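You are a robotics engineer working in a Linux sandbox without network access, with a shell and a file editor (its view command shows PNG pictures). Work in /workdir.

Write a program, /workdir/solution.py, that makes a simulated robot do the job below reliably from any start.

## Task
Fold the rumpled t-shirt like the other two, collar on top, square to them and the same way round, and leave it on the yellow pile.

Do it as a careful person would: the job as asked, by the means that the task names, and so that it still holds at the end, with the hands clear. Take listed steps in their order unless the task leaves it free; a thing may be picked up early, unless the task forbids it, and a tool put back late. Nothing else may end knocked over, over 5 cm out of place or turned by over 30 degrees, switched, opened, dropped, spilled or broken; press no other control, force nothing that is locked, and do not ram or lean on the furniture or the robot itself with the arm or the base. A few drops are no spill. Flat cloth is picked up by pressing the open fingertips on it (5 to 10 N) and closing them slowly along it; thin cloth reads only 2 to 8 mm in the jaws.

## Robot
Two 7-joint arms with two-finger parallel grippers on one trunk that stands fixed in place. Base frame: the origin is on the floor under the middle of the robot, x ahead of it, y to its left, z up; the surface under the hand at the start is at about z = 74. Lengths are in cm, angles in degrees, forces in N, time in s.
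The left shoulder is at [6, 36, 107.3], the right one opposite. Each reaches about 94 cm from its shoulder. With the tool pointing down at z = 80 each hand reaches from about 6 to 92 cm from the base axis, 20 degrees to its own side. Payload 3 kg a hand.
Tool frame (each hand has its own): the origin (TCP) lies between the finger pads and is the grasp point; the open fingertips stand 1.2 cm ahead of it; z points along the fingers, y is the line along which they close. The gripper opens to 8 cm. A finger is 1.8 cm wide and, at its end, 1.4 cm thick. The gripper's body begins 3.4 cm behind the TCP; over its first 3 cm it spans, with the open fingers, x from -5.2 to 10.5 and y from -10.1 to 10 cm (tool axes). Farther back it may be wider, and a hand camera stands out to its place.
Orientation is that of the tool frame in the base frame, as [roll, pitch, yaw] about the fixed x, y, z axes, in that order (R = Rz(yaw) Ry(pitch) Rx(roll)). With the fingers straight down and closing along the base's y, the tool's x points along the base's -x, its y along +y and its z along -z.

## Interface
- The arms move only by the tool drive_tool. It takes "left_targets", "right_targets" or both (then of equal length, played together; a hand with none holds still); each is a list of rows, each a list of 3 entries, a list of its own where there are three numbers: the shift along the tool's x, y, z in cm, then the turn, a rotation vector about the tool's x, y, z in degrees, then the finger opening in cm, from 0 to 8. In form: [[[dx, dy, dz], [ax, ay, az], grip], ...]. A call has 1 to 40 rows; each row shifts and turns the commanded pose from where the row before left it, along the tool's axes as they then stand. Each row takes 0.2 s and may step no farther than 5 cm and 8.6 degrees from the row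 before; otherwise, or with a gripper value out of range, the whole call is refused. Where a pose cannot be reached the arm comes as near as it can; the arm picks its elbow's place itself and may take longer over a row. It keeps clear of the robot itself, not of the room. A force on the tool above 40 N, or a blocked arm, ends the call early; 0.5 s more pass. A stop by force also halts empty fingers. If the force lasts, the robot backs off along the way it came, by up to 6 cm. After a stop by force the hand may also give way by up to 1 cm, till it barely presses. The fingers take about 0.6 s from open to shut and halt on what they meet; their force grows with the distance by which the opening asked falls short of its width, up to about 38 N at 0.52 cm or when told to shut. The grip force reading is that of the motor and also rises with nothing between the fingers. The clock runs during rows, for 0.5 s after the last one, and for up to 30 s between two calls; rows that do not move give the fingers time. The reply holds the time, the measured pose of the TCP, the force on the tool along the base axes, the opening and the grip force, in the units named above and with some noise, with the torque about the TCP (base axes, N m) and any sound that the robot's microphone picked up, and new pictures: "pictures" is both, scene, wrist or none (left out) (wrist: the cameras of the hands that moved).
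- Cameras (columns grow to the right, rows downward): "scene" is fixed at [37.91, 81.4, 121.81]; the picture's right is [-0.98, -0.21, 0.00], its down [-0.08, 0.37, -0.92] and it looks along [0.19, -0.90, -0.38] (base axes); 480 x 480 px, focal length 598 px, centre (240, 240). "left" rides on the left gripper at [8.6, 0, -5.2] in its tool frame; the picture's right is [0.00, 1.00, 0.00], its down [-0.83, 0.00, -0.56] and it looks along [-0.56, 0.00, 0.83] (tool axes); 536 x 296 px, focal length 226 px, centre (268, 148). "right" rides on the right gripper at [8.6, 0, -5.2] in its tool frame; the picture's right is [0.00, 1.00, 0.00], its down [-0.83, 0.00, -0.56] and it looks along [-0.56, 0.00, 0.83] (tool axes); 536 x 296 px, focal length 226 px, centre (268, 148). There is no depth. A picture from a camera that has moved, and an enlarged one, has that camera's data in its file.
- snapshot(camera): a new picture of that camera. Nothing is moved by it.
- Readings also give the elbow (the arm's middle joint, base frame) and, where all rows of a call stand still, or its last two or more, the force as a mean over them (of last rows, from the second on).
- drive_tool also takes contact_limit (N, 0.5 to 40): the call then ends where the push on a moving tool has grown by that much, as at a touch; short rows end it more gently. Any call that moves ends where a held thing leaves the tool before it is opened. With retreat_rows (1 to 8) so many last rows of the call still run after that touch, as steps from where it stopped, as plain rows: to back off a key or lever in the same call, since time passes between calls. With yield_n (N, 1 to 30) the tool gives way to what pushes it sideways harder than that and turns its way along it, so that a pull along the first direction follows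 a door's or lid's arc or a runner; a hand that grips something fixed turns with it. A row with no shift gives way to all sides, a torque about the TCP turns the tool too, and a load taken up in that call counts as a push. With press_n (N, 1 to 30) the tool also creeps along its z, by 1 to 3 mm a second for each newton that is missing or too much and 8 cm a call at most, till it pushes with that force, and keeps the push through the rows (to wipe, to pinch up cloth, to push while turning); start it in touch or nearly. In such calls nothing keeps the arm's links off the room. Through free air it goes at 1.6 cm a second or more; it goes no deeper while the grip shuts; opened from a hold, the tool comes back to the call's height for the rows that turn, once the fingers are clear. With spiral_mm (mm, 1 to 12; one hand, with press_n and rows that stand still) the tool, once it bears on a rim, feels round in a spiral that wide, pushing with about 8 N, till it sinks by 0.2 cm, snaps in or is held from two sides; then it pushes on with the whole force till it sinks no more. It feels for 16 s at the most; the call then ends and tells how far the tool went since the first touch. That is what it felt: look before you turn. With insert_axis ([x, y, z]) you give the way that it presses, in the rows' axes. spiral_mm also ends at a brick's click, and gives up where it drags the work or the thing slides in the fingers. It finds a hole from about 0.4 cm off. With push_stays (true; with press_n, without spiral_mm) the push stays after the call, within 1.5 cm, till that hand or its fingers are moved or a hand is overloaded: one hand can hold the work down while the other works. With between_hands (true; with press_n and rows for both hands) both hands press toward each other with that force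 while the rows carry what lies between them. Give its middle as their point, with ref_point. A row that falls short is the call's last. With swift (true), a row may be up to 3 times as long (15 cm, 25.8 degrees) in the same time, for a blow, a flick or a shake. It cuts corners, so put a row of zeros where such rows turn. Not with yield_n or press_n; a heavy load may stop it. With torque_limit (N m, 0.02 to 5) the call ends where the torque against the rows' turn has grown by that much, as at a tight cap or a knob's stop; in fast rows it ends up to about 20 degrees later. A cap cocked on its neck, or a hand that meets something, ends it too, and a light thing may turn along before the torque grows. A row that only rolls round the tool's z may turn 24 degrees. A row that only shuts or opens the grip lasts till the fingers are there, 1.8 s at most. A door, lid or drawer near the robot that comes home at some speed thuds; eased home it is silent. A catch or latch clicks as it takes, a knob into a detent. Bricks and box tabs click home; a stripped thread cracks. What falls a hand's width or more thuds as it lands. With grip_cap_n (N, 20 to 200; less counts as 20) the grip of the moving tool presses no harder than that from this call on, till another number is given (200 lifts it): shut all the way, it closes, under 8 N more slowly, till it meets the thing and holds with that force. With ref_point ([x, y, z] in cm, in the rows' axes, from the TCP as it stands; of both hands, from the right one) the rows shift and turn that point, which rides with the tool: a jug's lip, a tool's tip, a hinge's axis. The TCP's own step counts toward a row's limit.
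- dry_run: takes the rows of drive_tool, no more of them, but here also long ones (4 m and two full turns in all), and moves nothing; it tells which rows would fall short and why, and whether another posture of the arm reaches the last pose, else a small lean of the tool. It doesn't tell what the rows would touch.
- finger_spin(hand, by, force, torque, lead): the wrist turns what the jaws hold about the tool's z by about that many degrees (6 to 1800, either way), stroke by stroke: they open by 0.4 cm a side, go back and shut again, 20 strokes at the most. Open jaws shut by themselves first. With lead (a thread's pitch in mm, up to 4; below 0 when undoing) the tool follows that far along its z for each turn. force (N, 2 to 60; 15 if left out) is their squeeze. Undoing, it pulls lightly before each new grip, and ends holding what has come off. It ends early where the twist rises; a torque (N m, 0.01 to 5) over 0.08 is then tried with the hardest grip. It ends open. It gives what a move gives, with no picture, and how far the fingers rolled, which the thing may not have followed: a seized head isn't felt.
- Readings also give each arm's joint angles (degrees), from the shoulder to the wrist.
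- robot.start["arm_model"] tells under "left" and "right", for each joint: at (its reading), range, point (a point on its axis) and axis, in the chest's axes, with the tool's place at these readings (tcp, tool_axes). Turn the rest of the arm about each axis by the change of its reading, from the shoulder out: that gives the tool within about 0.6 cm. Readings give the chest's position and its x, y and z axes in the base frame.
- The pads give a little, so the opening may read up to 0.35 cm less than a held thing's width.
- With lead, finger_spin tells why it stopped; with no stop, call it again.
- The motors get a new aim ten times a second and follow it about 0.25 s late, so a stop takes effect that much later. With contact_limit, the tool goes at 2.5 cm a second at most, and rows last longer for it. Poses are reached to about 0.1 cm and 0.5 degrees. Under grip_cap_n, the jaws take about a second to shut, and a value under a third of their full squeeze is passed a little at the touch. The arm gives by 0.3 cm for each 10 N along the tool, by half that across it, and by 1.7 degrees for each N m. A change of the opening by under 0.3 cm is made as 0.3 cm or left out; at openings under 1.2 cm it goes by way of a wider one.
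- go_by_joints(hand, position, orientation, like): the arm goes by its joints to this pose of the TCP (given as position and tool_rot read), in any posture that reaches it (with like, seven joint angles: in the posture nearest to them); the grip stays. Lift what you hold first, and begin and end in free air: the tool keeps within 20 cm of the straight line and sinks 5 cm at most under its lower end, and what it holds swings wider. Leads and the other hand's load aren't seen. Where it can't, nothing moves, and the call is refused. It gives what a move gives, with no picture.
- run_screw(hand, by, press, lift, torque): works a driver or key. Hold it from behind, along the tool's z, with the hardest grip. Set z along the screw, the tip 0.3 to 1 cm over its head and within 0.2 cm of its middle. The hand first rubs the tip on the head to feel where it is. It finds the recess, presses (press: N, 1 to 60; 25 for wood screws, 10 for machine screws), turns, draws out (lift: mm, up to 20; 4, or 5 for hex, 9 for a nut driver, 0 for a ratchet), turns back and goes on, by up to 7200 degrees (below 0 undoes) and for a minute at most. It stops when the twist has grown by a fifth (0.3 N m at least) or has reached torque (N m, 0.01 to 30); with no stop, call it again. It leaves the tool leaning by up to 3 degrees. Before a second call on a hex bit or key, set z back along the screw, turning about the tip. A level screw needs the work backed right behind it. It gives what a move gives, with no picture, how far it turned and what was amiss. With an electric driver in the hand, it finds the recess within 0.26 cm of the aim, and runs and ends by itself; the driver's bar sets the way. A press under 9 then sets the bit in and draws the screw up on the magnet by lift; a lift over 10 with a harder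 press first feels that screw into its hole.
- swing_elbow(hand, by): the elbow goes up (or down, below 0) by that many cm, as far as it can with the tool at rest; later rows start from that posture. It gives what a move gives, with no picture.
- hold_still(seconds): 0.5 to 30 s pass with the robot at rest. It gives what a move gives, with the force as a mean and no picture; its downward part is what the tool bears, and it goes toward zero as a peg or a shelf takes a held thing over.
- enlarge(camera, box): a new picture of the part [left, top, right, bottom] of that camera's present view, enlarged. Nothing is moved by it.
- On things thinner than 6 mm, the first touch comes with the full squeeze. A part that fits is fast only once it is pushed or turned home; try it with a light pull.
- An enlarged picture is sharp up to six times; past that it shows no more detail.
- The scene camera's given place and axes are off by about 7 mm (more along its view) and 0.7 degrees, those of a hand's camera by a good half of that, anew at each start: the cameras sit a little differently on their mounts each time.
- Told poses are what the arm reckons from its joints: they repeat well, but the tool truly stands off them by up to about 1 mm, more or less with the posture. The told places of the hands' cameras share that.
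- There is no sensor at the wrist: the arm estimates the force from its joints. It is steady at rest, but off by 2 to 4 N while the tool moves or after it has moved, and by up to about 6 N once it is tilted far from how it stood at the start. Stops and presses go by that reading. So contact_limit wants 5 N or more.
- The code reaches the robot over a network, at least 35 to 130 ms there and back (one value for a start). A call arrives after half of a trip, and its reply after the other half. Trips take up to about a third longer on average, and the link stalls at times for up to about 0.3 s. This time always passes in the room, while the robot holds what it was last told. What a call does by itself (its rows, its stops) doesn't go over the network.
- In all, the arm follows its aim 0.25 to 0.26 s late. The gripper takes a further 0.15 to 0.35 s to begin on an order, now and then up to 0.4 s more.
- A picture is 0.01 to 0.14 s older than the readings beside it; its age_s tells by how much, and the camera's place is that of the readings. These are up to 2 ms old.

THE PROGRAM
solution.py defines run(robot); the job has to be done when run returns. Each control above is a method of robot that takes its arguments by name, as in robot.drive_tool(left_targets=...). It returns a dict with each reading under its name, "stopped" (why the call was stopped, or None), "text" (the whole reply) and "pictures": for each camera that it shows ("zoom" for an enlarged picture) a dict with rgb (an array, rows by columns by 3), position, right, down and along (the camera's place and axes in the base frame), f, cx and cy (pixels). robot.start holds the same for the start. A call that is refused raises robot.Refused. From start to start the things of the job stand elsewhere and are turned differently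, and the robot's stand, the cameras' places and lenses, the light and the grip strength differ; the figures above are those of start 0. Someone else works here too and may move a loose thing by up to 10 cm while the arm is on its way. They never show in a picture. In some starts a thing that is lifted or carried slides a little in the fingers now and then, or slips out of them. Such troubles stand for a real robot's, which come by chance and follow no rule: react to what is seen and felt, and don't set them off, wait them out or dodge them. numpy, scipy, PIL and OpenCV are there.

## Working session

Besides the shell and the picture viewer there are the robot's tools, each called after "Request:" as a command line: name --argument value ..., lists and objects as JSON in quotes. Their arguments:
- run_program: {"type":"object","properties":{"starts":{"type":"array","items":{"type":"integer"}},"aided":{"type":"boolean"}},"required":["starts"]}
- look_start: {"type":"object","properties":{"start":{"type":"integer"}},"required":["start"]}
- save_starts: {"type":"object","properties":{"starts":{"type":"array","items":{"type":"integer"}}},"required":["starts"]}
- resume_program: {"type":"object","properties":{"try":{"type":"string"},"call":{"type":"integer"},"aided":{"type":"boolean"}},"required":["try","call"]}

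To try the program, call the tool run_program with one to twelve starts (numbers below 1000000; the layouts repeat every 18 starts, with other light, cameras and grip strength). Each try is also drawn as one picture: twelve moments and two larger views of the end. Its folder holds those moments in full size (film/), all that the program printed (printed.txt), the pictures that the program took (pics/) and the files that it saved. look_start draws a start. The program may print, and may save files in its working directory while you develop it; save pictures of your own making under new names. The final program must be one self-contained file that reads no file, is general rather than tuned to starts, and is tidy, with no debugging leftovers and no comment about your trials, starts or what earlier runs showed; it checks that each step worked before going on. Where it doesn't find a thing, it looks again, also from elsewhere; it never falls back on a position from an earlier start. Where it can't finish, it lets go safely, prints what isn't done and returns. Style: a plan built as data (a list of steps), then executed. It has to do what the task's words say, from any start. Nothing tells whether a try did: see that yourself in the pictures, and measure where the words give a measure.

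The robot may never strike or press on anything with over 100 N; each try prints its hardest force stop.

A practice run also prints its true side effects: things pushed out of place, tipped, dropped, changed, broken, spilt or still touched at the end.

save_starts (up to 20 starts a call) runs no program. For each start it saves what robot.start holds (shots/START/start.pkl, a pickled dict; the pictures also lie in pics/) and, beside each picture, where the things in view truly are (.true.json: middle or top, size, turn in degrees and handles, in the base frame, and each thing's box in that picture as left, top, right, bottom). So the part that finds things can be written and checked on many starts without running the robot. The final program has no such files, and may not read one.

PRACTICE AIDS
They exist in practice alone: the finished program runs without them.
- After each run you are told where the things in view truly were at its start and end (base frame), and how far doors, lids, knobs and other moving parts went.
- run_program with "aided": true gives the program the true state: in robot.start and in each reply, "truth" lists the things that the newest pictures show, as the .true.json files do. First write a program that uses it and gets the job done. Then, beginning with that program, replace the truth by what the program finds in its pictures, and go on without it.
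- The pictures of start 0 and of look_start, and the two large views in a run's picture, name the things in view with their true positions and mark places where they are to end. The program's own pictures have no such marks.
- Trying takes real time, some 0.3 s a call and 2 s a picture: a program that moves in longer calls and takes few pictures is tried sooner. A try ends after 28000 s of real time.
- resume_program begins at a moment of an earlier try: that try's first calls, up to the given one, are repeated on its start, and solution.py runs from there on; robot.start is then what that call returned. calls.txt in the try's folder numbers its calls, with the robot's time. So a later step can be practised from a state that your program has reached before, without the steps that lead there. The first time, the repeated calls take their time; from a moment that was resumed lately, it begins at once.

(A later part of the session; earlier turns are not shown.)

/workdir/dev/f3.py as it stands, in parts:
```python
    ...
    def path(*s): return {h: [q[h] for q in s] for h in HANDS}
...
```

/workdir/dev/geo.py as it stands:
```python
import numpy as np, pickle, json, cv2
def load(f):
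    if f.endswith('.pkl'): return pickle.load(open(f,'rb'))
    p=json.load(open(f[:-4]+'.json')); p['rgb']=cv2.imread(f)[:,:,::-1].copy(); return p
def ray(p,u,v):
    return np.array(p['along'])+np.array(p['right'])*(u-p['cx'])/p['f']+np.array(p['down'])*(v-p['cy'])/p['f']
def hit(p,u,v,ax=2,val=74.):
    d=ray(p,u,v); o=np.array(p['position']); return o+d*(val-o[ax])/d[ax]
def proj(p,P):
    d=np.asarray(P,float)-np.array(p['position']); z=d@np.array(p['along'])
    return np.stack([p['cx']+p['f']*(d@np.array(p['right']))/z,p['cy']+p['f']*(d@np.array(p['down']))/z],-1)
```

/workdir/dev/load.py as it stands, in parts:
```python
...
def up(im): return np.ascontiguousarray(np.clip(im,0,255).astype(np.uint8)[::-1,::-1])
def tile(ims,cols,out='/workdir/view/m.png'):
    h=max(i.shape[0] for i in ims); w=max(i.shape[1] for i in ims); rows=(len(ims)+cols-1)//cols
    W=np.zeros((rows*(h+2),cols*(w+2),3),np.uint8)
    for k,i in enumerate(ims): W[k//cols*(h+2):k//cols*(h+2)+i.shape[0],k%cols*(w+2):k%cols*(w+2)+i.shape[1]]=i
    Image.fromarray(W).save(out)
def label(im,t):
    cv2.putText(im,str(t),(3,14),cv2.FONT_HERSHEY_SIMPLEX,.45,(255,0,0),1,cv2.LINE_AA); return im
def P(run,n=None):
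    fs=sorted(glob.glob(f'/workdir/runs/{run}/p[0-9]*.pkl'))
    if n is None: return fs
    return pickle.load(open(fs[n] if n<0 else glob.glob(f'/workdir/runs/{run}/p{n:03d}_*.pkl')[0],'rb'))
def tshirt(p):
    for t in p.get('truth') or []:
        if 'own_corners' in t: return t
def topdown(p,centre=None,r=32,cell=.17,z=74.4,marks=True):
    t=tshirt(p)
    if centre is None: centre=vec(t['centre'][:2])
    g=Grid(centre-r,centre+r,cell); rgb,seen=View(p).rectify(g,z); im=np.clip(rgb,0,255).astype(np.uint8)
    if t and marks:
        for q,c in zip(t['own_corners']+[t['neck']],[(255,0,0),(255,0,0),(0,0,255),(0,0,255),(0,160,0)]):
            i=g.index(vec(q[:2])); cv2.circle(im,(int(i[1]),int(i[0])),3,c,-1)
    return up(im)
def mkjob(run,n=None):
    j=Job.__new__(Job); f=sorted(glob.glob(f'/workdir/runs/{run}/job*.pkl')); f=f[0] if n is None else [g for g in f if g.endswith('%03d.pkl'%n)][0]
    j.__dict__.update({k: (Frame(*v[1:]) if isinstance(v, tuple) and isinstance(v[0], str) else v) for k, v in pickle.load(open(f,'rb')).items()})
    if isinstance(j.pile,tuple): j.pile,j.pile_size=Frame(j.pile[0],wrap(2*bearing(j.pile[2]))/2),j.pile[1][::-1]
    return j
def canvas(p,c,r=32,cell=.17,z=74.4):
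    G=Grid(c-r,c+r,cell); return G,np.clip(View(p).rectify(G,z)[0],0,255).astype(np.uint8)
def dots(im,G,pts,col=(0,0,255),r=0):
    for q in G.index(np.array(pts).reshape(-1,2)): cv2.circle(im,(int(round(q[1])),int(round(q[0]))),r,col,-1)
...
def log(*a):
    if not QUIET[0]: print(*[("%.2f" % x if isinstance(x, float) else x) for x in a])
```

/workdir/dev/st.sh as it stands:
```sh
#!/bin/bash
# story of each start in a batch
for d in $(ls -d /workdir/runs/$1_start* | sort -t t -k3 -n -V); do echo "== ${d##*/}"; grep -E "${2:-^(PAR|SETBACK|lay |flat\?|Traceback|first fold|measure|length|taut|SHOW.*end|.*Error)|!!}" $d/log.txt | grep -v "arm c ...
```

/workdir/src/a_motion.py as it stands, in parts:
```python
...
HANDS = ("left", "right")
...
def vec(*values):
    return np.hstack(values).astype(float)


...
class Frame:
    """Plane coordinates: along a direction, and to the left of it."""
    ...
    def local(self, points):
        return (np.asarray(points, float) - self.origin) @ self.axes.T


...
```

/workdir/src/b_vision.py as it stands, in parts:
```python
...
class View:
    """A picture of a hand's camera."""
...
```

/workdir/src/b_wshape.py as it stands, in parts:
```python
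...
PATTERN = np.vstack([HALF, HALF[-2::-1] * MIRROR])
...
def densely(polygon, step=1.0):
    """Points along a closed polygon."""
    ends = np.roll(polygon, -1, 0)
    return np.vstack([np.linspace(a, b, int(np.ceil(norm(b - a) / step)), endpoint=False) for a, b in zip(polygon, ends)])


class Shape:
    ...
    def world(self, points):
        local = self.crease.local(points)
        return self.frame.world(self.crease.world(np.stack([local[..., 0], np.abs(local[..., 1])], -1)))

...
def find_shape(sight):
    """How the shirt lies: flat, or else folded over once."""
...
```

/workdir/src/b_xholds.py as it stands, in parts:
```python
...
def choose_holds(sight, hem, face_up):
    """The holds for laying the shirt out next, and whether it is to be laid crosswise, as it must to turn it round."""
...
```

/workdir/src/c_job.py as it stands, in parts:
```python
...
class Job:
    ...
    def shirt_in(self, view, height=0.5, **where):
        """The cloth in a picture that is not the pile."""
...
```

View /workdir/view/m.png

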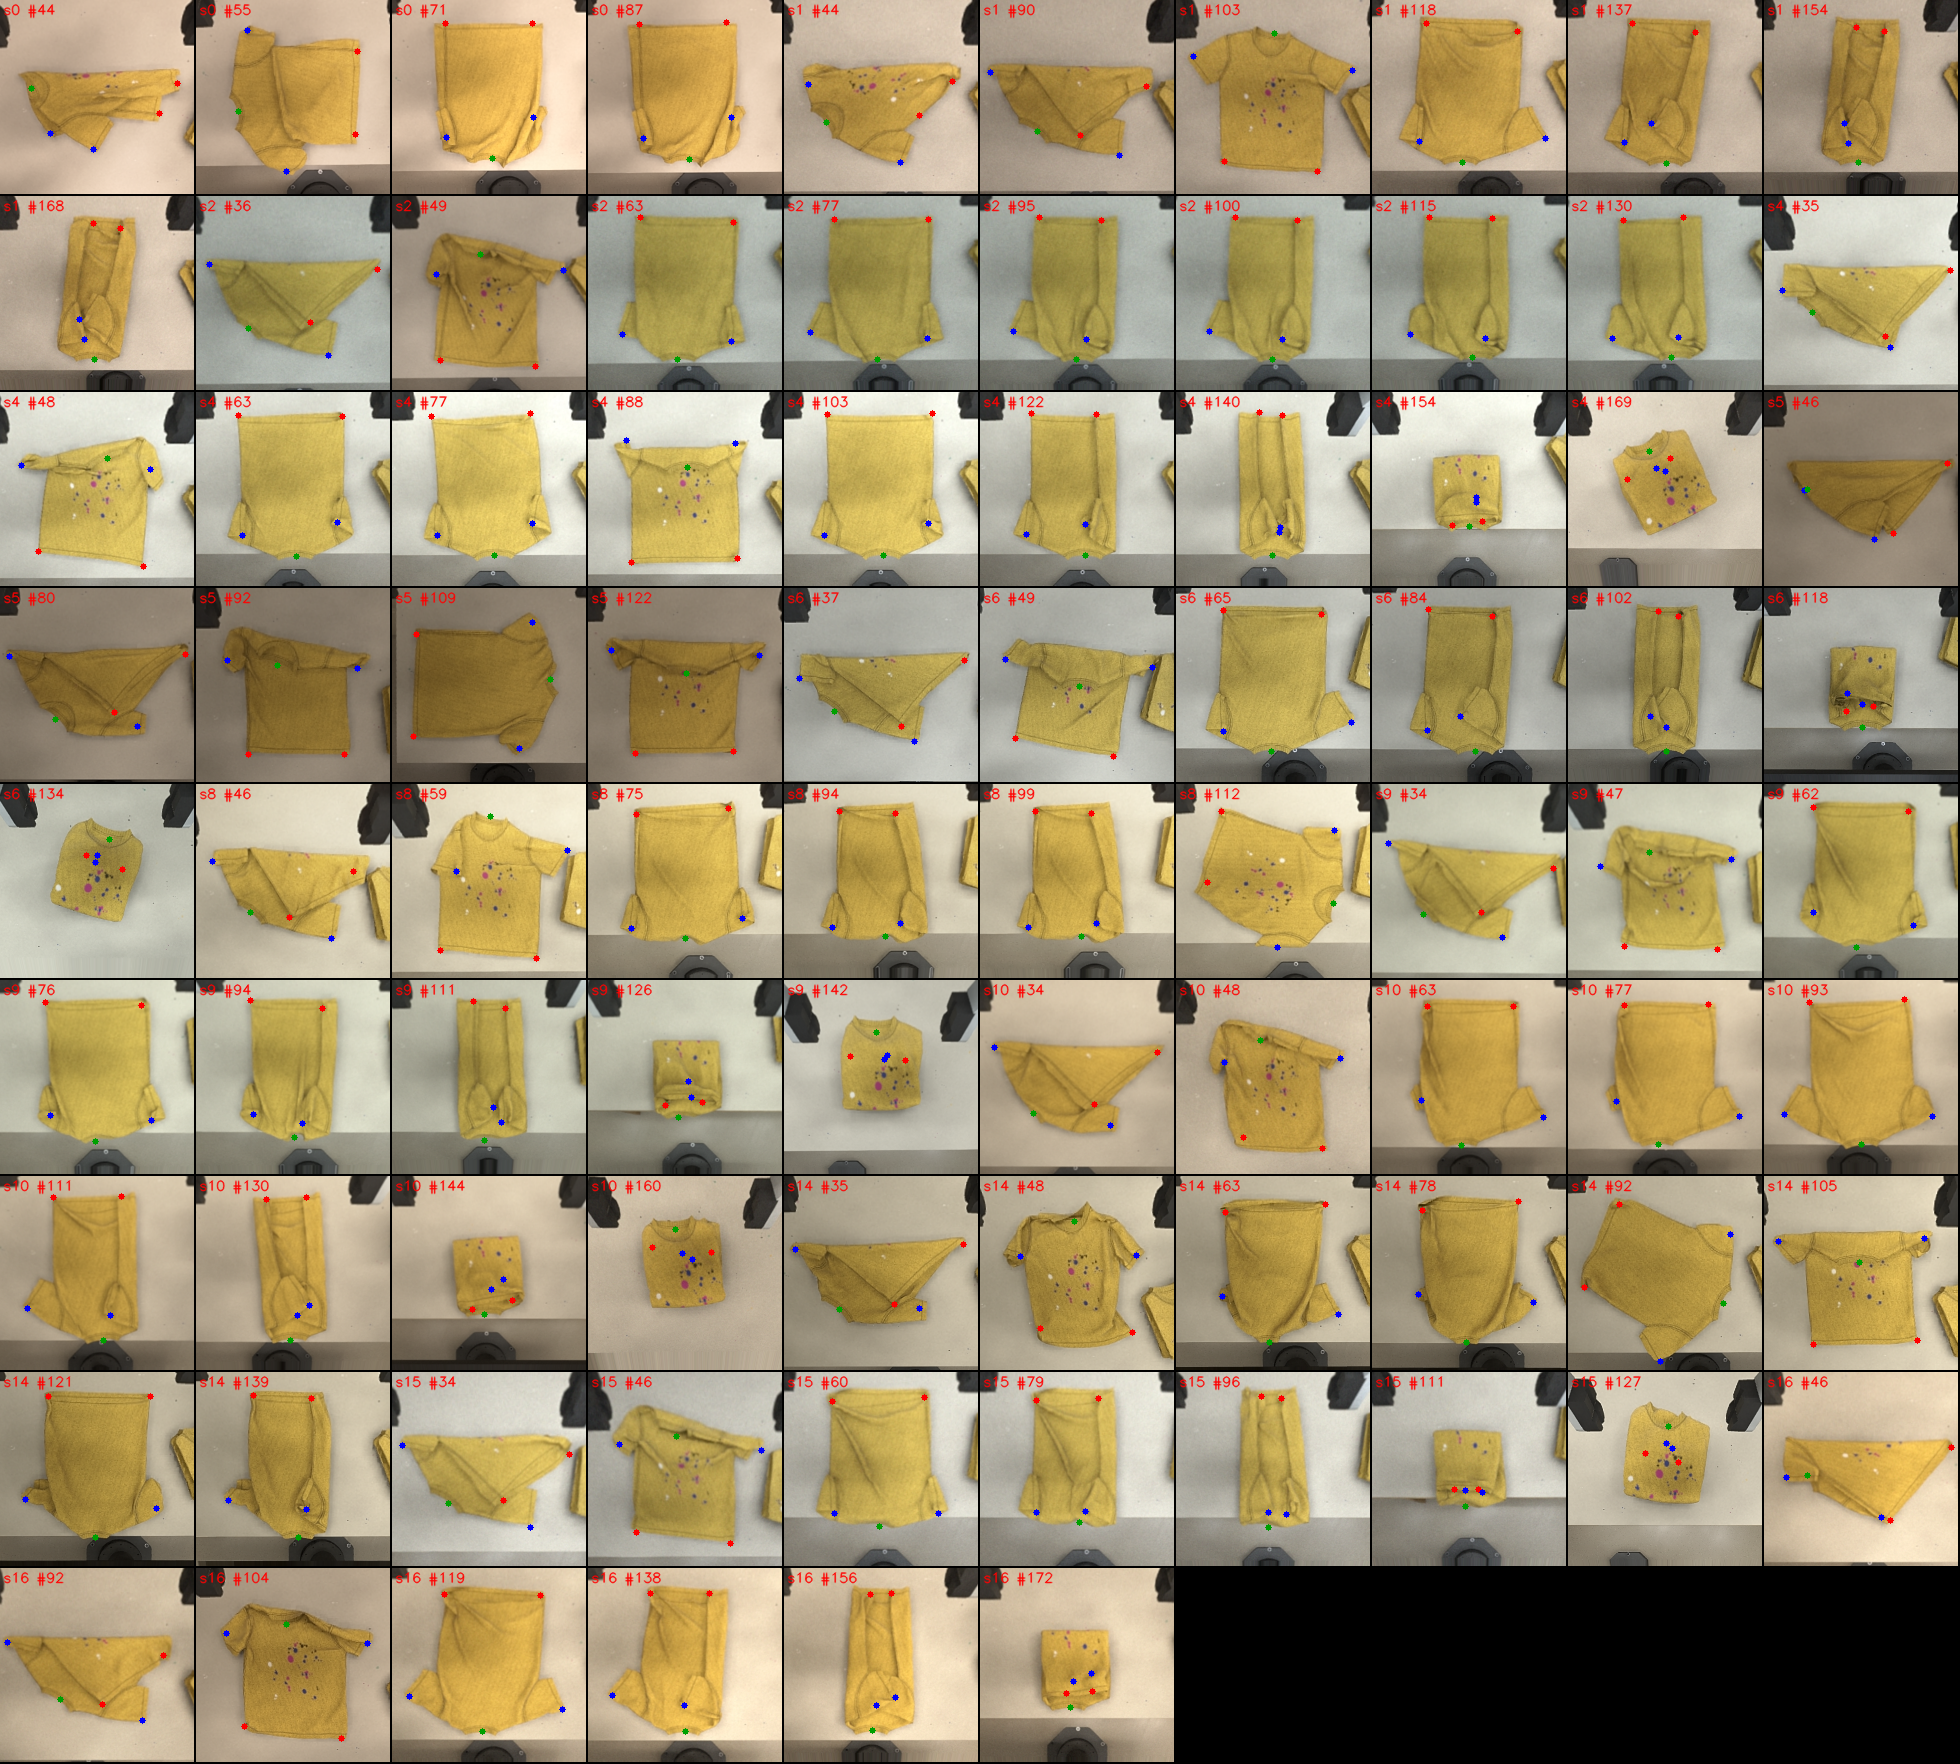

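```bash
cd /workdir && sed -i 's/sort -t t -k3 -n -V/sort -V/' dev/st.sh && dev/st.sh 028 | awk '/^length/{printf "L%s ", $2; next} /^taut/{printf "T(%s+%s %s) ", $2,$3,($4=="None"?"free":""); next} /^lay /{printf "lay%s%s ", $2,$3; next} {print}' | cut -c1-250; grep -h "^taut" runs/028_start{4,14}/log.txt | cut -c1-250
```

```text
== 028_start0
PAR {'bite': 2.4, 'until': 200}
L29.5 L48.0 L45.2 T(40.0+4.5 ) lay[0.1.] T(27.0+6.9 free) lay[-1.0.] T(25.9+5.3 ) flat? [100. 100. 100.] [1.8 0. ]
lay[-1.0.] T(26.9+4.3 ) flat? [100. 100. 100.] [4.3 0. ]
SETBACK #87 Undone('the shirt offers no good hold')
L52.0 L48.0 L48.5 T(43.1+6.4 ) == 028_start1
PAR {'bite': 1.8, 'until': 200}
L30.5 L47.5 L48.0 T(42.8+1.5 ) SETBACK #44 Undone('the shirt offers no good hold')
L47.5 L47.5 L47.7 T(42.6+4.6 ) lay[1.0.] T(31.0+6.1 ) lay[-1.0.] T(25.2+4.3 ) flat? [100. 100. 100.] [70.4 10.8]
flat? [100. 100. 100.] [70.4 10.8]
first fold 0.9 [8.8 8.9 9.  8.8 8.6 8.5 8.4 8.1 7.9 7.7 7.6] [-0.1 -0.9] -0.2
measure -6.4 [44.8 20.1] width 19.5 sides [-0.3 -0.3] [0.7 0.3]
   !! #161 ['row 9 (left hand): the held thing left the tool']
SETBACK #161 Setback('a move did not arrive: row 9 (left hand): the held thing left the tool')
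measure -6.6 [44.2 20.3] width 19.5 sides [-0.5 -0.6] [0.8 0.3]
SETBACK #175 Setback('the left hand does not hold the shirt')
== 028_start2
PAR {'bite': 1.8, 'until': 200}
L37.0 L50.7 T(45.2+6.5 ) lay[1.0.] T(29.6+5.3 ) lay[-1.0.] T(25.7+4.3 ) flat? [100. 100. 100.] [ 7.8 20.4]
lay[-1.0.] T(25.5+2.8 ) flat? [ 97.1  97.6 100. ] [12.6 39.9]
flat? [ 97.1  97.6 100. ] [12.6 39.9]
first fold 0.8 [8.9 8.7 8.4 8.3 8.  7.8 7.7 7.4 7.  6.9 6.6] [-0.4 -1.3] 2.0
SETBACK #95 Undone('the first side is not folded straight')
flat? [84.8 50.  76.9] [ 0.  49.3]
lay[-1.0.] T(19.4+5.3 ) flat? [79.4 50.  71.4] [0. 0.]
lay[-1.0.] T(19.3+3.8 ) flat? [79.4 21.4 55.6] [ 0.  99.1]
SETBACK #130 Undone('time')
== 028_start4
PAR {'bite': 3.0, 'until': 200}
L37.7 L48.7 T(43.4+5.4 ) lay[1.0.] T(29.0+6.8 free) lay[-1.0.] T(25.9+6.5 ) flat? [100. 100. 100.] [ 4.  25.7]
lay[-1.0.] T(25.8+6.8 free) flat? [ 94.1  95.2 100. ] [ 5.3 30.8]
lay[1.0.] T(34.1+5.7 ) lay[-1.0.] T(26.9+4.9 ) flat? [100. 100. 100.] [12.9 33.6]
flat? [100. 100. 100.] [12.9 33.6]
first fold 0.9 [9.1 9.2 9.2 9.4 9.4 9.3 9.3 9.3 9.1 9.  9. ] [-0.  -0.7] -0.3
measure 0.4 [42.7 19.7] width 19.2 sides [-0.3 -0.2] [1.  0.1]
measure 0.0 [21.6 20.2] width 19.8 sides [-0.2 -0.6] [0.4 0.2]
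SHOW #169 end [-13.5 -11.9] [11.4 11.3] [11.   9.2]
== 028_start5
PAR {'bite': 1.8, 'until': 200}
L34.7 L45.5 L49.2 T(44.1+3.7 ) SETBACK #46 Undone('the shirt offers no good hold')
L44.7 L48.2 T(43.0+7.5 ) lay[1.0.] T(31.1+5.1 ) lay[-1.0.]    !! #103 ['left OOR: row 7 (row 7: the arm is stretched; short by 0.5 cm and 0.0 degrees)']
T(25.2+4.2 free) lay[1.0.] T(37.8+6.9 free) SETBACK #122 Undone('time')
== 028_start6
PAR {'bite': 2.4, 'until': 200}
L38.0 L48.2 T(42.9+5.5 ) lay[1.0.] T(43.1+6.9 free) lay[-1.0.] T(25.8+4.7 ) flat? [100. 100. 100.] [74.9 16.4]
flat? [100. 100. 100.] [74.9 16.4]
first fold 0.9 [9.3 9.7 9.7 9.7 9.6 9.5 9.4 9.3 9.1 9.  8.9] [-0.  -0.5] 0.6
measure -1.5 [42.9 19.5] width 19.1 sides [-0.2 -0.2] [0.8 0.1]
measure -2.5 [23.8 19.1] width 18.7 sides [-0.1 -0.2] [0.1 0.1]
SHOW #134 end [-13.4  -9.9] [12.2 12. ] [10.8  9. ]
== 028_start8
PAR {'bite': 1.8, 'until': 200}
L37.5 L48.0 L47.2 T(41.7+4.4 ) lay[1.0.] T(28.4+4.5 ) lay[-1.0.] T(24.8+5.7 ) flat? [ 97.1  88.1 100. ] [19.5 33. ]
flat? [ 97.1  88.1 100. ] [19.5 33. ]
first fold 0.8 [7.1 7.3 7.4 7.4 7.4 7.3 7.2 7.2 7.  6.8 6.6] [ 0.  -2.3] 3.0
SETBACK #94 Undone('the first side is not folded straight')
lay[0.1.] T(27.4+6.1 ) SETBACK #112 Undone('time')
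== 028_start9
PAR {'bite': 2.4, 'until': 200}
L36.5 L49.0 T(43.5+7.8 free) lay[1.0.] T(29.4+6.9 free) lay[-1.0.] T(25.2+5.1 ) flat? [ 94.1  78.6 100. ] [13.7 22.4]
lay[-1.0.] T(24.8+4.5 ) flat? [ 97.1 100.  100. ] [12.1 20.5]
flat? [ 97.1 100.  100. ] [12.1 20.5]
first fold 0.9 [9.5 9.5 9.5 9.2 9.2 9.  8.7 8.3 8.1 7.8 7.6] [-0.2 -1.4] -1.5
measure 0.7 [40.2 20.4] width 19.5 sides [-0.8 -0.5] [0.5 0.2]
measure 0.0 [20.2 20. ] width 19.6 sides [-0.3 -0.1] [0.5 0.1]
SHOW #142 end [-12.8 -10.6] [12.8 11.5] [10.8  9.4]
== 028_start10
PAR {'bite': 2.4, 'until': 200}
L36.5 L50.0 T(44.7+7.4 ) lay[1.0.] T(27.5+6.9 free) lay[-1.0.] T(22.8+4.8 ) flat? [ 94.1  50.  100. ] [57.6  0. ]
lay[-1.0.] SETBACK #70 Setback('the left hand does not hold the shirt')
flat? [ 91.2  69.  100. ] [53.2  1.1]
lay[-1.0.] T(23.8+6.8 ) flat? [ 97.1  92.9 100. ] [32.9 71.4]
flat? [ 97.1  92.9 100. ] [32.9 71.4]
first fold 0.9 [9.2 9.1 9.  8.9 8.8 8.7 8.9 8.8 8.7 8.6 8.7] [ 0.3 -1.4] -1.8
measure 4.7 [43.6 20.2] width 19.4 sides [-0.5 -0.2] [0.8 0.2]
measure 4.7 [22.9 19.9] width 19.6 sides [-0.1 -0.2] [0.1 0.1]
SHOW #160 end [-13.2  -9.1] [11.4 12.6] [10.8  9. ]
== 028_start14
PAR {'bite': 1.8, 'until': 200}
L37.0 L49.5 T(44.3+6.5 ) lay[1.0.] T(20.4+4.6 ) lay[-1.0.] T(21.9+6.4 ) flat? [94.1 50.  57.1] [2.9 5. ]
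lay[-1.0.] T(25.4+3.0 ) flat? [94.1 50.  68. ] [4.9 2.3]
lay[0. T(27.6+6.5 ) lay[1.0.] T(35.5+5.4 ) lay[-1.0.] T(25.9+3.7 ) flat? [100. 100. 100.] [34.4 27.8]
flat? [100. 100. 100.] [34.4 27.8]
first fold 0.7 [5.6 6.3 6.9 7.  7.  6.7 6.6 6.4 6.3 6.1 6. ] [ 0.3 -2. ] 2.0
SETBACK #139 Undone('the first side is not folded straight')
== 028_start15
PAR {'bite': 1.8, 'until': 200}
L35.5 L48.2 T(42.8+6.3 ) lay[1.0.] T(29.3+6.7 ) lay[-1.0.] T(25.4+3.8 ) flat? [100.   85.7 100. ] [17.2 25.4]
flat? [100.   85.7 100. ] [17.2 25.4]
first fold 0.9 [8.3 8.4 8.4 8.3 8.5 8.6 8.4 8.3 8.3 8.2 8.1] [ 0.2 -2.2] -1.5
measure 0.0 [38.4 20.6] width 18.7 sides [-1.3 -0.4] [2.3 0.4]
measure 0.0 [19.  21.2] width 20.0 sides [-0.6 -0.4] [0.6 0.2]
SHOW #127 end [-13.5 -10.8] [13.2 11.5] [10.9  9. ]
== 028_start16
PAR {'bite': 2.4, 'until': 200}
L35.2 L45.5 L47.2 T(42.0+4.8 ) SETBACK #46 Undone('the shirt offers no good hold')
L38.5 L46.7 L48.0 T(42.7+4.2 ) lay[1.0.] T(31.0+4.5 ) lay[-1.0.] T(25.2+4.2 ) flat? [100.   83.3 100. ] [47.1 69.6]
flat? [100.   83.3 100. ] [47.1 69.6]
first fold 0.8 [8.1 8.1 8.3 8.2 8.2 8.1 8.  8.  8.  8.2 8.1] [-0.2 -1.9] -1.6
measure 0.0 [44.2 20.6] width 19.0 sides [-0.6 -1.2] [0.8 1. ]
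measure 0.0 [23.4 20.2] width 19.8 sides [-0.2  0. ] [0.4 0.2]
taut 43.48 5.41 stopped in row 10 (right hand): the force on the tool changed by as much as was asked; the commanded pose now lies on the row's line, as far along as the tool got [0.3, -3.0, 0.0] [-0.3, 2.2, -0.5]
taut 29.05 6.88 None [-0.8, -2.9, 0.2] [0.3, 2.6, -2.0]
taut 25.97 6.56 stopped in row 10 (right hand): the force on the tool changed by as much as was asked; the commanded pose now lies on the row's line, as far along as the tool got [-0.5, -4.6, -0.3] [0.2, 3.2, 0.1]
taut 25.88 6.87 None [0.6, -2.7, -0.2] [0.7, 3.9, -0.3]
taut 34.11 5.78 stopped in row 10 (right hand): the force on the tool changed by as much as was asked; the commanded pose now lies on the row's line, as far along as the tool got [2.4, -2.7, -0.1] [0.2, 3.0, -1.4]
taut 26.94 4.98 stopped in row 9 (right hand): the force on the tool changed by as much as was asked; the commanded pose now lies on the row's line, as far along as the tool got [0.6, -4.1, 0.6] [0.2, 2.3, -0.3]
taut 44.36 6.55 stopped in row 12 (right hand): the force on the tool changed by as much as was asked; the commanded pose now lies on the row's line, as far along as the tool got [-0.5, -4.2, -2.4] [1.3, 2.9, -0.1]
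taut 20.45 4.64 stopped in row 9 (left hand): the force on the tool changed by as much as was asked; the commanded pose now lies on the row's line, as far along as the tool got [-1.0, -3.4, -3.1] [0.3, 4.1, -0.3]
taut 21.93 6.47 stopped in row 10 (left hand): the force on the tool changed by as much as was asked; the commanded pose now lies on the row's line, as far along as the tool got [0.6, -4.2, -1.0] [1.3, 2.6, -0.5]
taut 25.42 3.05 stopped in row 7 (right hand): the force on the tool changed by as much as was asked; the commanded pose now lies on the row's line, as far along as the tool got [-0.4, -1.6, -2.3] [0.8, 4.3, -0.4]
taut 27.60 6.59 stopped in row 10 (left hand): the force on the tool changed by as much as was asked; the commanded pose now lies on the row's line, as far along as the tool got [-0.5, -3.6, -2.7] [0.8, 3.5, 0.4]
taut 35.51 5.47 stopped in row 10 (left hand): the force on the tool changed by as much as was asked; the commanded pose now lies on the row's line, as far along as the tool got [-0.8, -2.2, -2.9] [0.7, 2.1, -1.9]
taut 25.98 3.70 stopped in row 7 (right hand): the force on the tool changed by as much as was asked; the commanded pose now lies on the row's line, as far along as the tool got [-1.3, -1.0, -1.5] [0.3, 3.0, -0.7]
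```

```bash
cd /workdir && cat > dev/ends.py <<'E'
# ends.py RUN : strip, half-folded packet and end state of each start, with true measures
exec(open('/workdir/dev/load.py').read()); ims=[]
for d in sorted(glob.glob(f'/workdir/runs/{sys.argv[1]}_*'),key=lambda d:int(d.split('start')[1])):
    r=os.path.basename(d); L=open(d+'/log.txt').read().split('\n'); row={}; step=''
    if sys.argv[2:] and r.split('start')[1] not in sys.argv[2:]: continue
    for l in L:
        if l.startswith('STEP'): step=l[5:15]
        m=re.match(r'SHOW #(\d+)',l)
        if m: row[step]=int(m[1])
    if 'check how ' not in row: continue
    for k,z in (('fold it in',74.8),('lay it on ',75.5),('check how ',79.5)):
        p=P(r,row[k]); t=tshirt(p); c=np.array(t['corners'])[:,:2].mean(0)
        if k=='fold it in': c=vec(t['neck'][0]+12,t['neck'][1])
        ims.append(label(topdown(p,centre=c,r=16,cell=.1,z=z,marks=k=='check how '),'s%s #%d top %.1f'%(r.split('start')[1],row[k],t['top_z'])))
    pl=[q for q in p['truth'] if q['name']=='yellow pile' and 'centre' in q][0]; F=Frame(pl['centre'][:2],pl['yaw']+90)
    q=F.local(np.array(t['corners'])[:,:2]); q=q[np.lexsort((q[:,1]>0,q[:,0]>0))]
    print(r[4:],L[0][4:40],'corners',q.round(1).tolist(),'neck',F.local(t['neck'][:2]),'hem',F.local(np.array(t['own_corners'])[:2,:2]).round(1).tolist(),'top',t['top_z'])
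tile(ims,6)
E
python3 dev/ends.py 028
```

```text
start4 {'bite': 3.0, 'until': 200} corners [[-13.4, -9.1], [-13.1, 10.1], [7.2, -10.5], [8.5, 9.3]] neck [ 8.7 -0.7] hem [[4.4, 9.1], [4.1, -5.3]] top 81.5
start6 {'bite': 2.4, 'until': 200} corners [[-13.2, -8.7], [-13.2, 9.7], [8.7, -8.0], [8.1, 10.6]] neck [9.7 1. ] hem [[3.0, 6.3], [2.1, -5.3]] top 81.9
start9 {'bite': 2.4, 'until': 200} corners [[-12.7, -8.5], [-13.0, 11.1], [7.3, -9.7], [9.3, 10.4]] neck [10.5  2.9] hem [[3.3, 10.8], [2.1, -5.6]] top 81.7
start10 {'bite': 2.4, 'until': 200} corners [[-12.3, -8.5], [-13.3, 10.9], [7.7, -6.6], [7.1, 12.5]] neck [9.5 4. ] hem [[4.7, 11.3], [1.9, -6.1]] top 81.7
start15 {'bite': 1.8, 'until': 200} corners [[-12.8, -9.9], [-13.2, 9.4], [7.3, -10.2], [8.9, 9.7]] neck [9.1 1.3] hem [[0.3, 7.0], [-1.0, -3.2]] top 81.7
```

View /workdir/view/m.png

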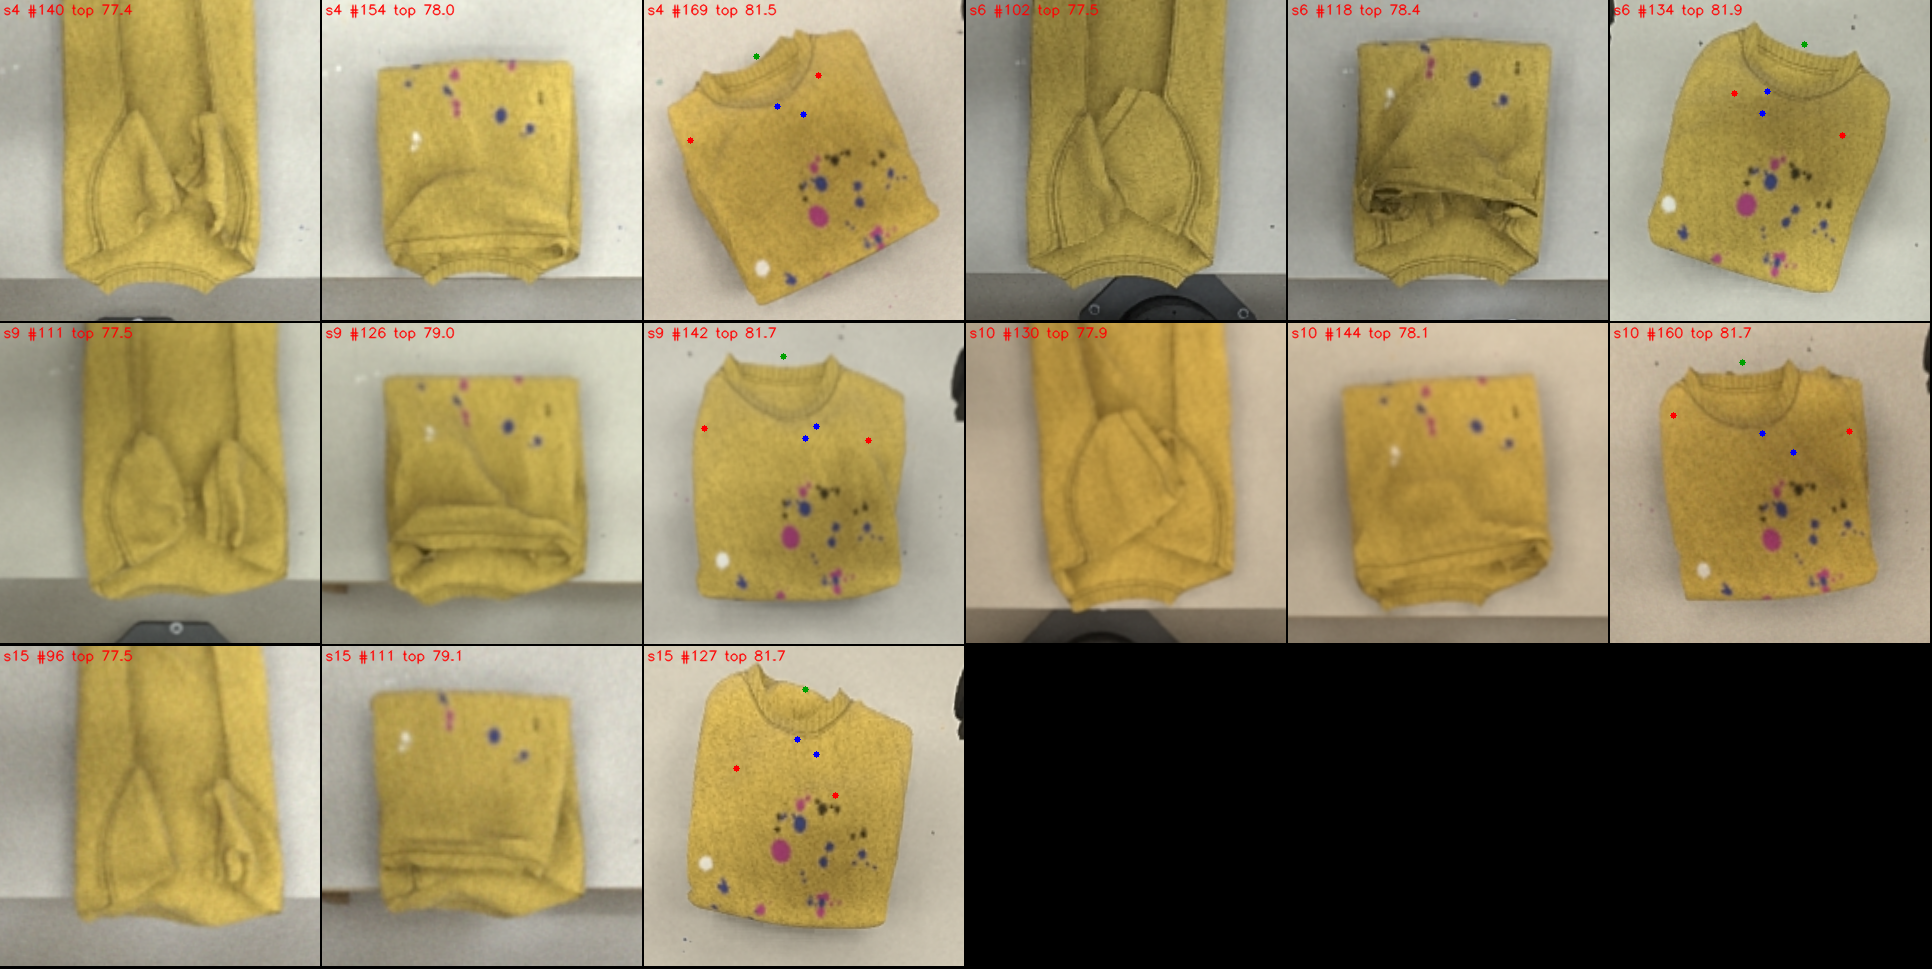

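```bash
cd /workdir && cat > dev/pilemove.py <<'E'
exec(open('/workdir/dev/load.py').read())
for d in sorted(glob.glob(f'/workdir/runs/{sys.argv[1]}_*'),key=lambda d:int(d.split('start')[1])):
    r=os.path.basename(d); last=None; ln=0
    for f in P(r):
        p=pickle.load(open(f,'rb')); n=int(os.path.basename(f)[1:4])
        for q in p['truth'] or []:
            if q['name']=='yellow pile' and 'centre' in q:
                v=vec(q['centre'][:2],q['yaw'])
                if last is not None and np.abs(v-last).max()>.25: print(r,'between #%d and #%d'%(ln,n),last,'->',v)
                last=v; ln=n
E
python3 dev/pilemove.py 028; python3 dev/pilemove.py 027; grep -vE "TRUE|PEEK" runs/028_start8/log.txt | sed -n '/SHOW #46/,/SHOW #75/p' | sed -E 's/array//g' | cut -c1-220
```

```text
028_start1 between #90 and #103 [ 55.  -22.1 -61. ] -> [ 54.5 -23.6 -68. ]
028_start5 between #69 and #80 [ 51.3 -34.  -85. ] -> [ 51.4 -34.1 -87. ]
028_start6 between #37 and #49 [  57.4  -18.3 -106. ] -> [  57.4  -18.4 -107. ]
028_start8 between #46 and #59 [ 63.2 -21.7 -80. ] -> [  63.6  -21.5 -104. ]
028_start9 between #23 and #34 [ 65.7 -31.3 -85. ] -> [ 65.1 -32.6 -89. ]
028_start9 between #34 and #47 [ 65.1 -32.6 -89. ] -> [ 65.3 -32.5 -90. ]
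027_start9 between #71 and #81 [ 65.7 -31.3 -85. ] -> [ 65.8 -31.4 -87. ]
SHOW #46 73.00
hem fill 0.85
shape hem None None up None
fit 0.84 crease -51.12 2.04 angle 137.69
lay [1. 0.] {'left': ([39.7, -7. ]), 'right': ([30.8, 22.3])} {'left': ([68.1, 27.2]), 'right': ([55. , -0.5])} {'left': -132.312470097748, 'right': 47.68752990225201} turn -25.42 to [45.4 11.3] 0
   touch #49 t 80.20 l [68.25, 27.23, 75.55] Fz1.0 w3.59 g0.0 r [55.12, -0.44, 75.55] Fz0.5 w3.55 g0.0
   hold #50 t 82.90 l [68.26, 27.23, 76.72] Fz-0.2 w0.3 g7.4 r [55.09, -0.4, 76.72] Fz0.7 w0.33 g41.2
   hold #51 t 84.40 l [68.28, 27.22, 76.76] Fz-0.5 w0.22 g40.6 r [55.13, -0.39, 76.75] Fz1.0 w0.33 g40.6
   hold #52 t 87.40 l [37.49, 17.93, 117.35] Fz-0.7 w0.22 g41.3 r [37.48, -10.5, 108.34] Fz0.4 w0.33 g41.3
taut 28.43 4.57 stopped in row 9 (right hand): the force on the tool changed by as much as was asked; the commanded pose now lies on the row's line, as far along as the tool got [-1.0, -1.4, -1.9] [1.5, 3.3, 0.8]
   hold #53 t 89.70 l [37.4, 20.2, 117.3] Fz-1.9 w0.22 g41.6 r [37.5, -12.8, 108.44] Fz0.8 w0.33 g41.2
   hold #54 t 93.60 l [83.43, 18.94, 76.67] Fz-0.1 w0.22 g41.3 r [74.44, -11.36, 76.48] Fz0.1 w0.33 g40.7
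SHOW #59 100.30
hem fill 1.02
print 21.52
shape hem [45.6 10.5] 356 up True
lay [-1.  0.] {'left': ([ 1.3, 12.9]), 'right': ([  1.1, -13.2])} {'left': ([47.8, 23.2]), 'right': ([45.8, -2.7])} {'left': -94.00000000000003, 'right': 85.99999999999999} turn -4.40 to [36.1 11.3] 0
edge shift [([0.3, 1.3]), ([-0.1,  0.8])]
   touch #65 t 107.00 l [47.63, 24.47, 75.58] Fz1.4 w4.0 g0.0 r [45.25, -1.89, 75.51] Fz2.1 w4.0 g1.2
   hold #66 t 109.50 l [49.66, 24.36, 76.83] Fz-2.3 w0.44 g10.2 r [47.23, -2.11, 76.79] Fz0.7 w0.33 g7.6
   hold #67 t 110.70 l [49.65, 24.34, 76.84] Fz-2.2 w0.44 g10.1 r [47.23, -2.08, 76.8] Fz0.8 w0.26 g40.8
   hold #68 t 114.20 l [28.12, 23.48, 118.74] Fz-0.1 w0.44 g10.6 r [28.14, -1.35, 118.7] Fz-0.2 w0.26 g41.3
taut 24.83 5.76 stopped in row 10 (right hand): the force on the tool changed by as much as was asked; the commanded pose now lies on the row's line, as far along as the tool got [-0.3, -2.8, -0.2] [0.0, 3.7, 0.2]
   hold #69 t 116.90 l [28.15, 26.33, 118.78] Fz-0.2 w0.44 g9.7 r [28.18, -4.26, 118.68] Fz0.2 w0.26 g41.1
   hold #70 t 121.20 l [75.45, 25.16, 76.51] Fz-0.9 w0.44 g10.6 r [75.57, -2.73, 76.75] Fz0.1 w0.26 g41.0
SHOW #75 130.30
```

```bash
cd /workdir && cat > dev/t5.py <<'E'
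import sys; __name__='x'; A=sys.argv[1:]; exec(open('/workdir/dev/fits.py').read())
ims=[]
for a in A:
    run,rest=a.split(':'); st,n=rest.split('#'); r=f'{run}_start{st}'; n=int(n)
    j=mkjob(r,n); p=P(r,n); s=j.shirt_in(View(p)); sh=find_shape(s); rim=densely(PATTERN)
    G,im=canvas(p,s.points.mean(0),30,.13); dots(im,G,sh.world(densely(PATTERN,.5)),(0,0,255))
    t=tshirt(p)
    for q,c in zip(t['own_corners']+[t['neck']],[(255,0,0),(255,0,0),(0,0,255),(0,0,255),(0,160,0)]): dots(im,G,q[:2],c,3)
    try:
        hs,turn=choose_holds(s,None,None)
        for h in HANDS: dots(im,G,hs.places[h],(0,0,0),4)
    except Undone: pass
    ims.append(label(up(im),'%s m%.2f'%(a,sh.match)))
tile(ims,4)
E
python3 dev/t5.py 028:0#44 028:1#44 028:5#46 028:16#46 027:2#81 027:9#81 027:4#68 027:6#35 027:6#70 027:10#80 027:5#33 027:15#33
```

```text
(no output)
```

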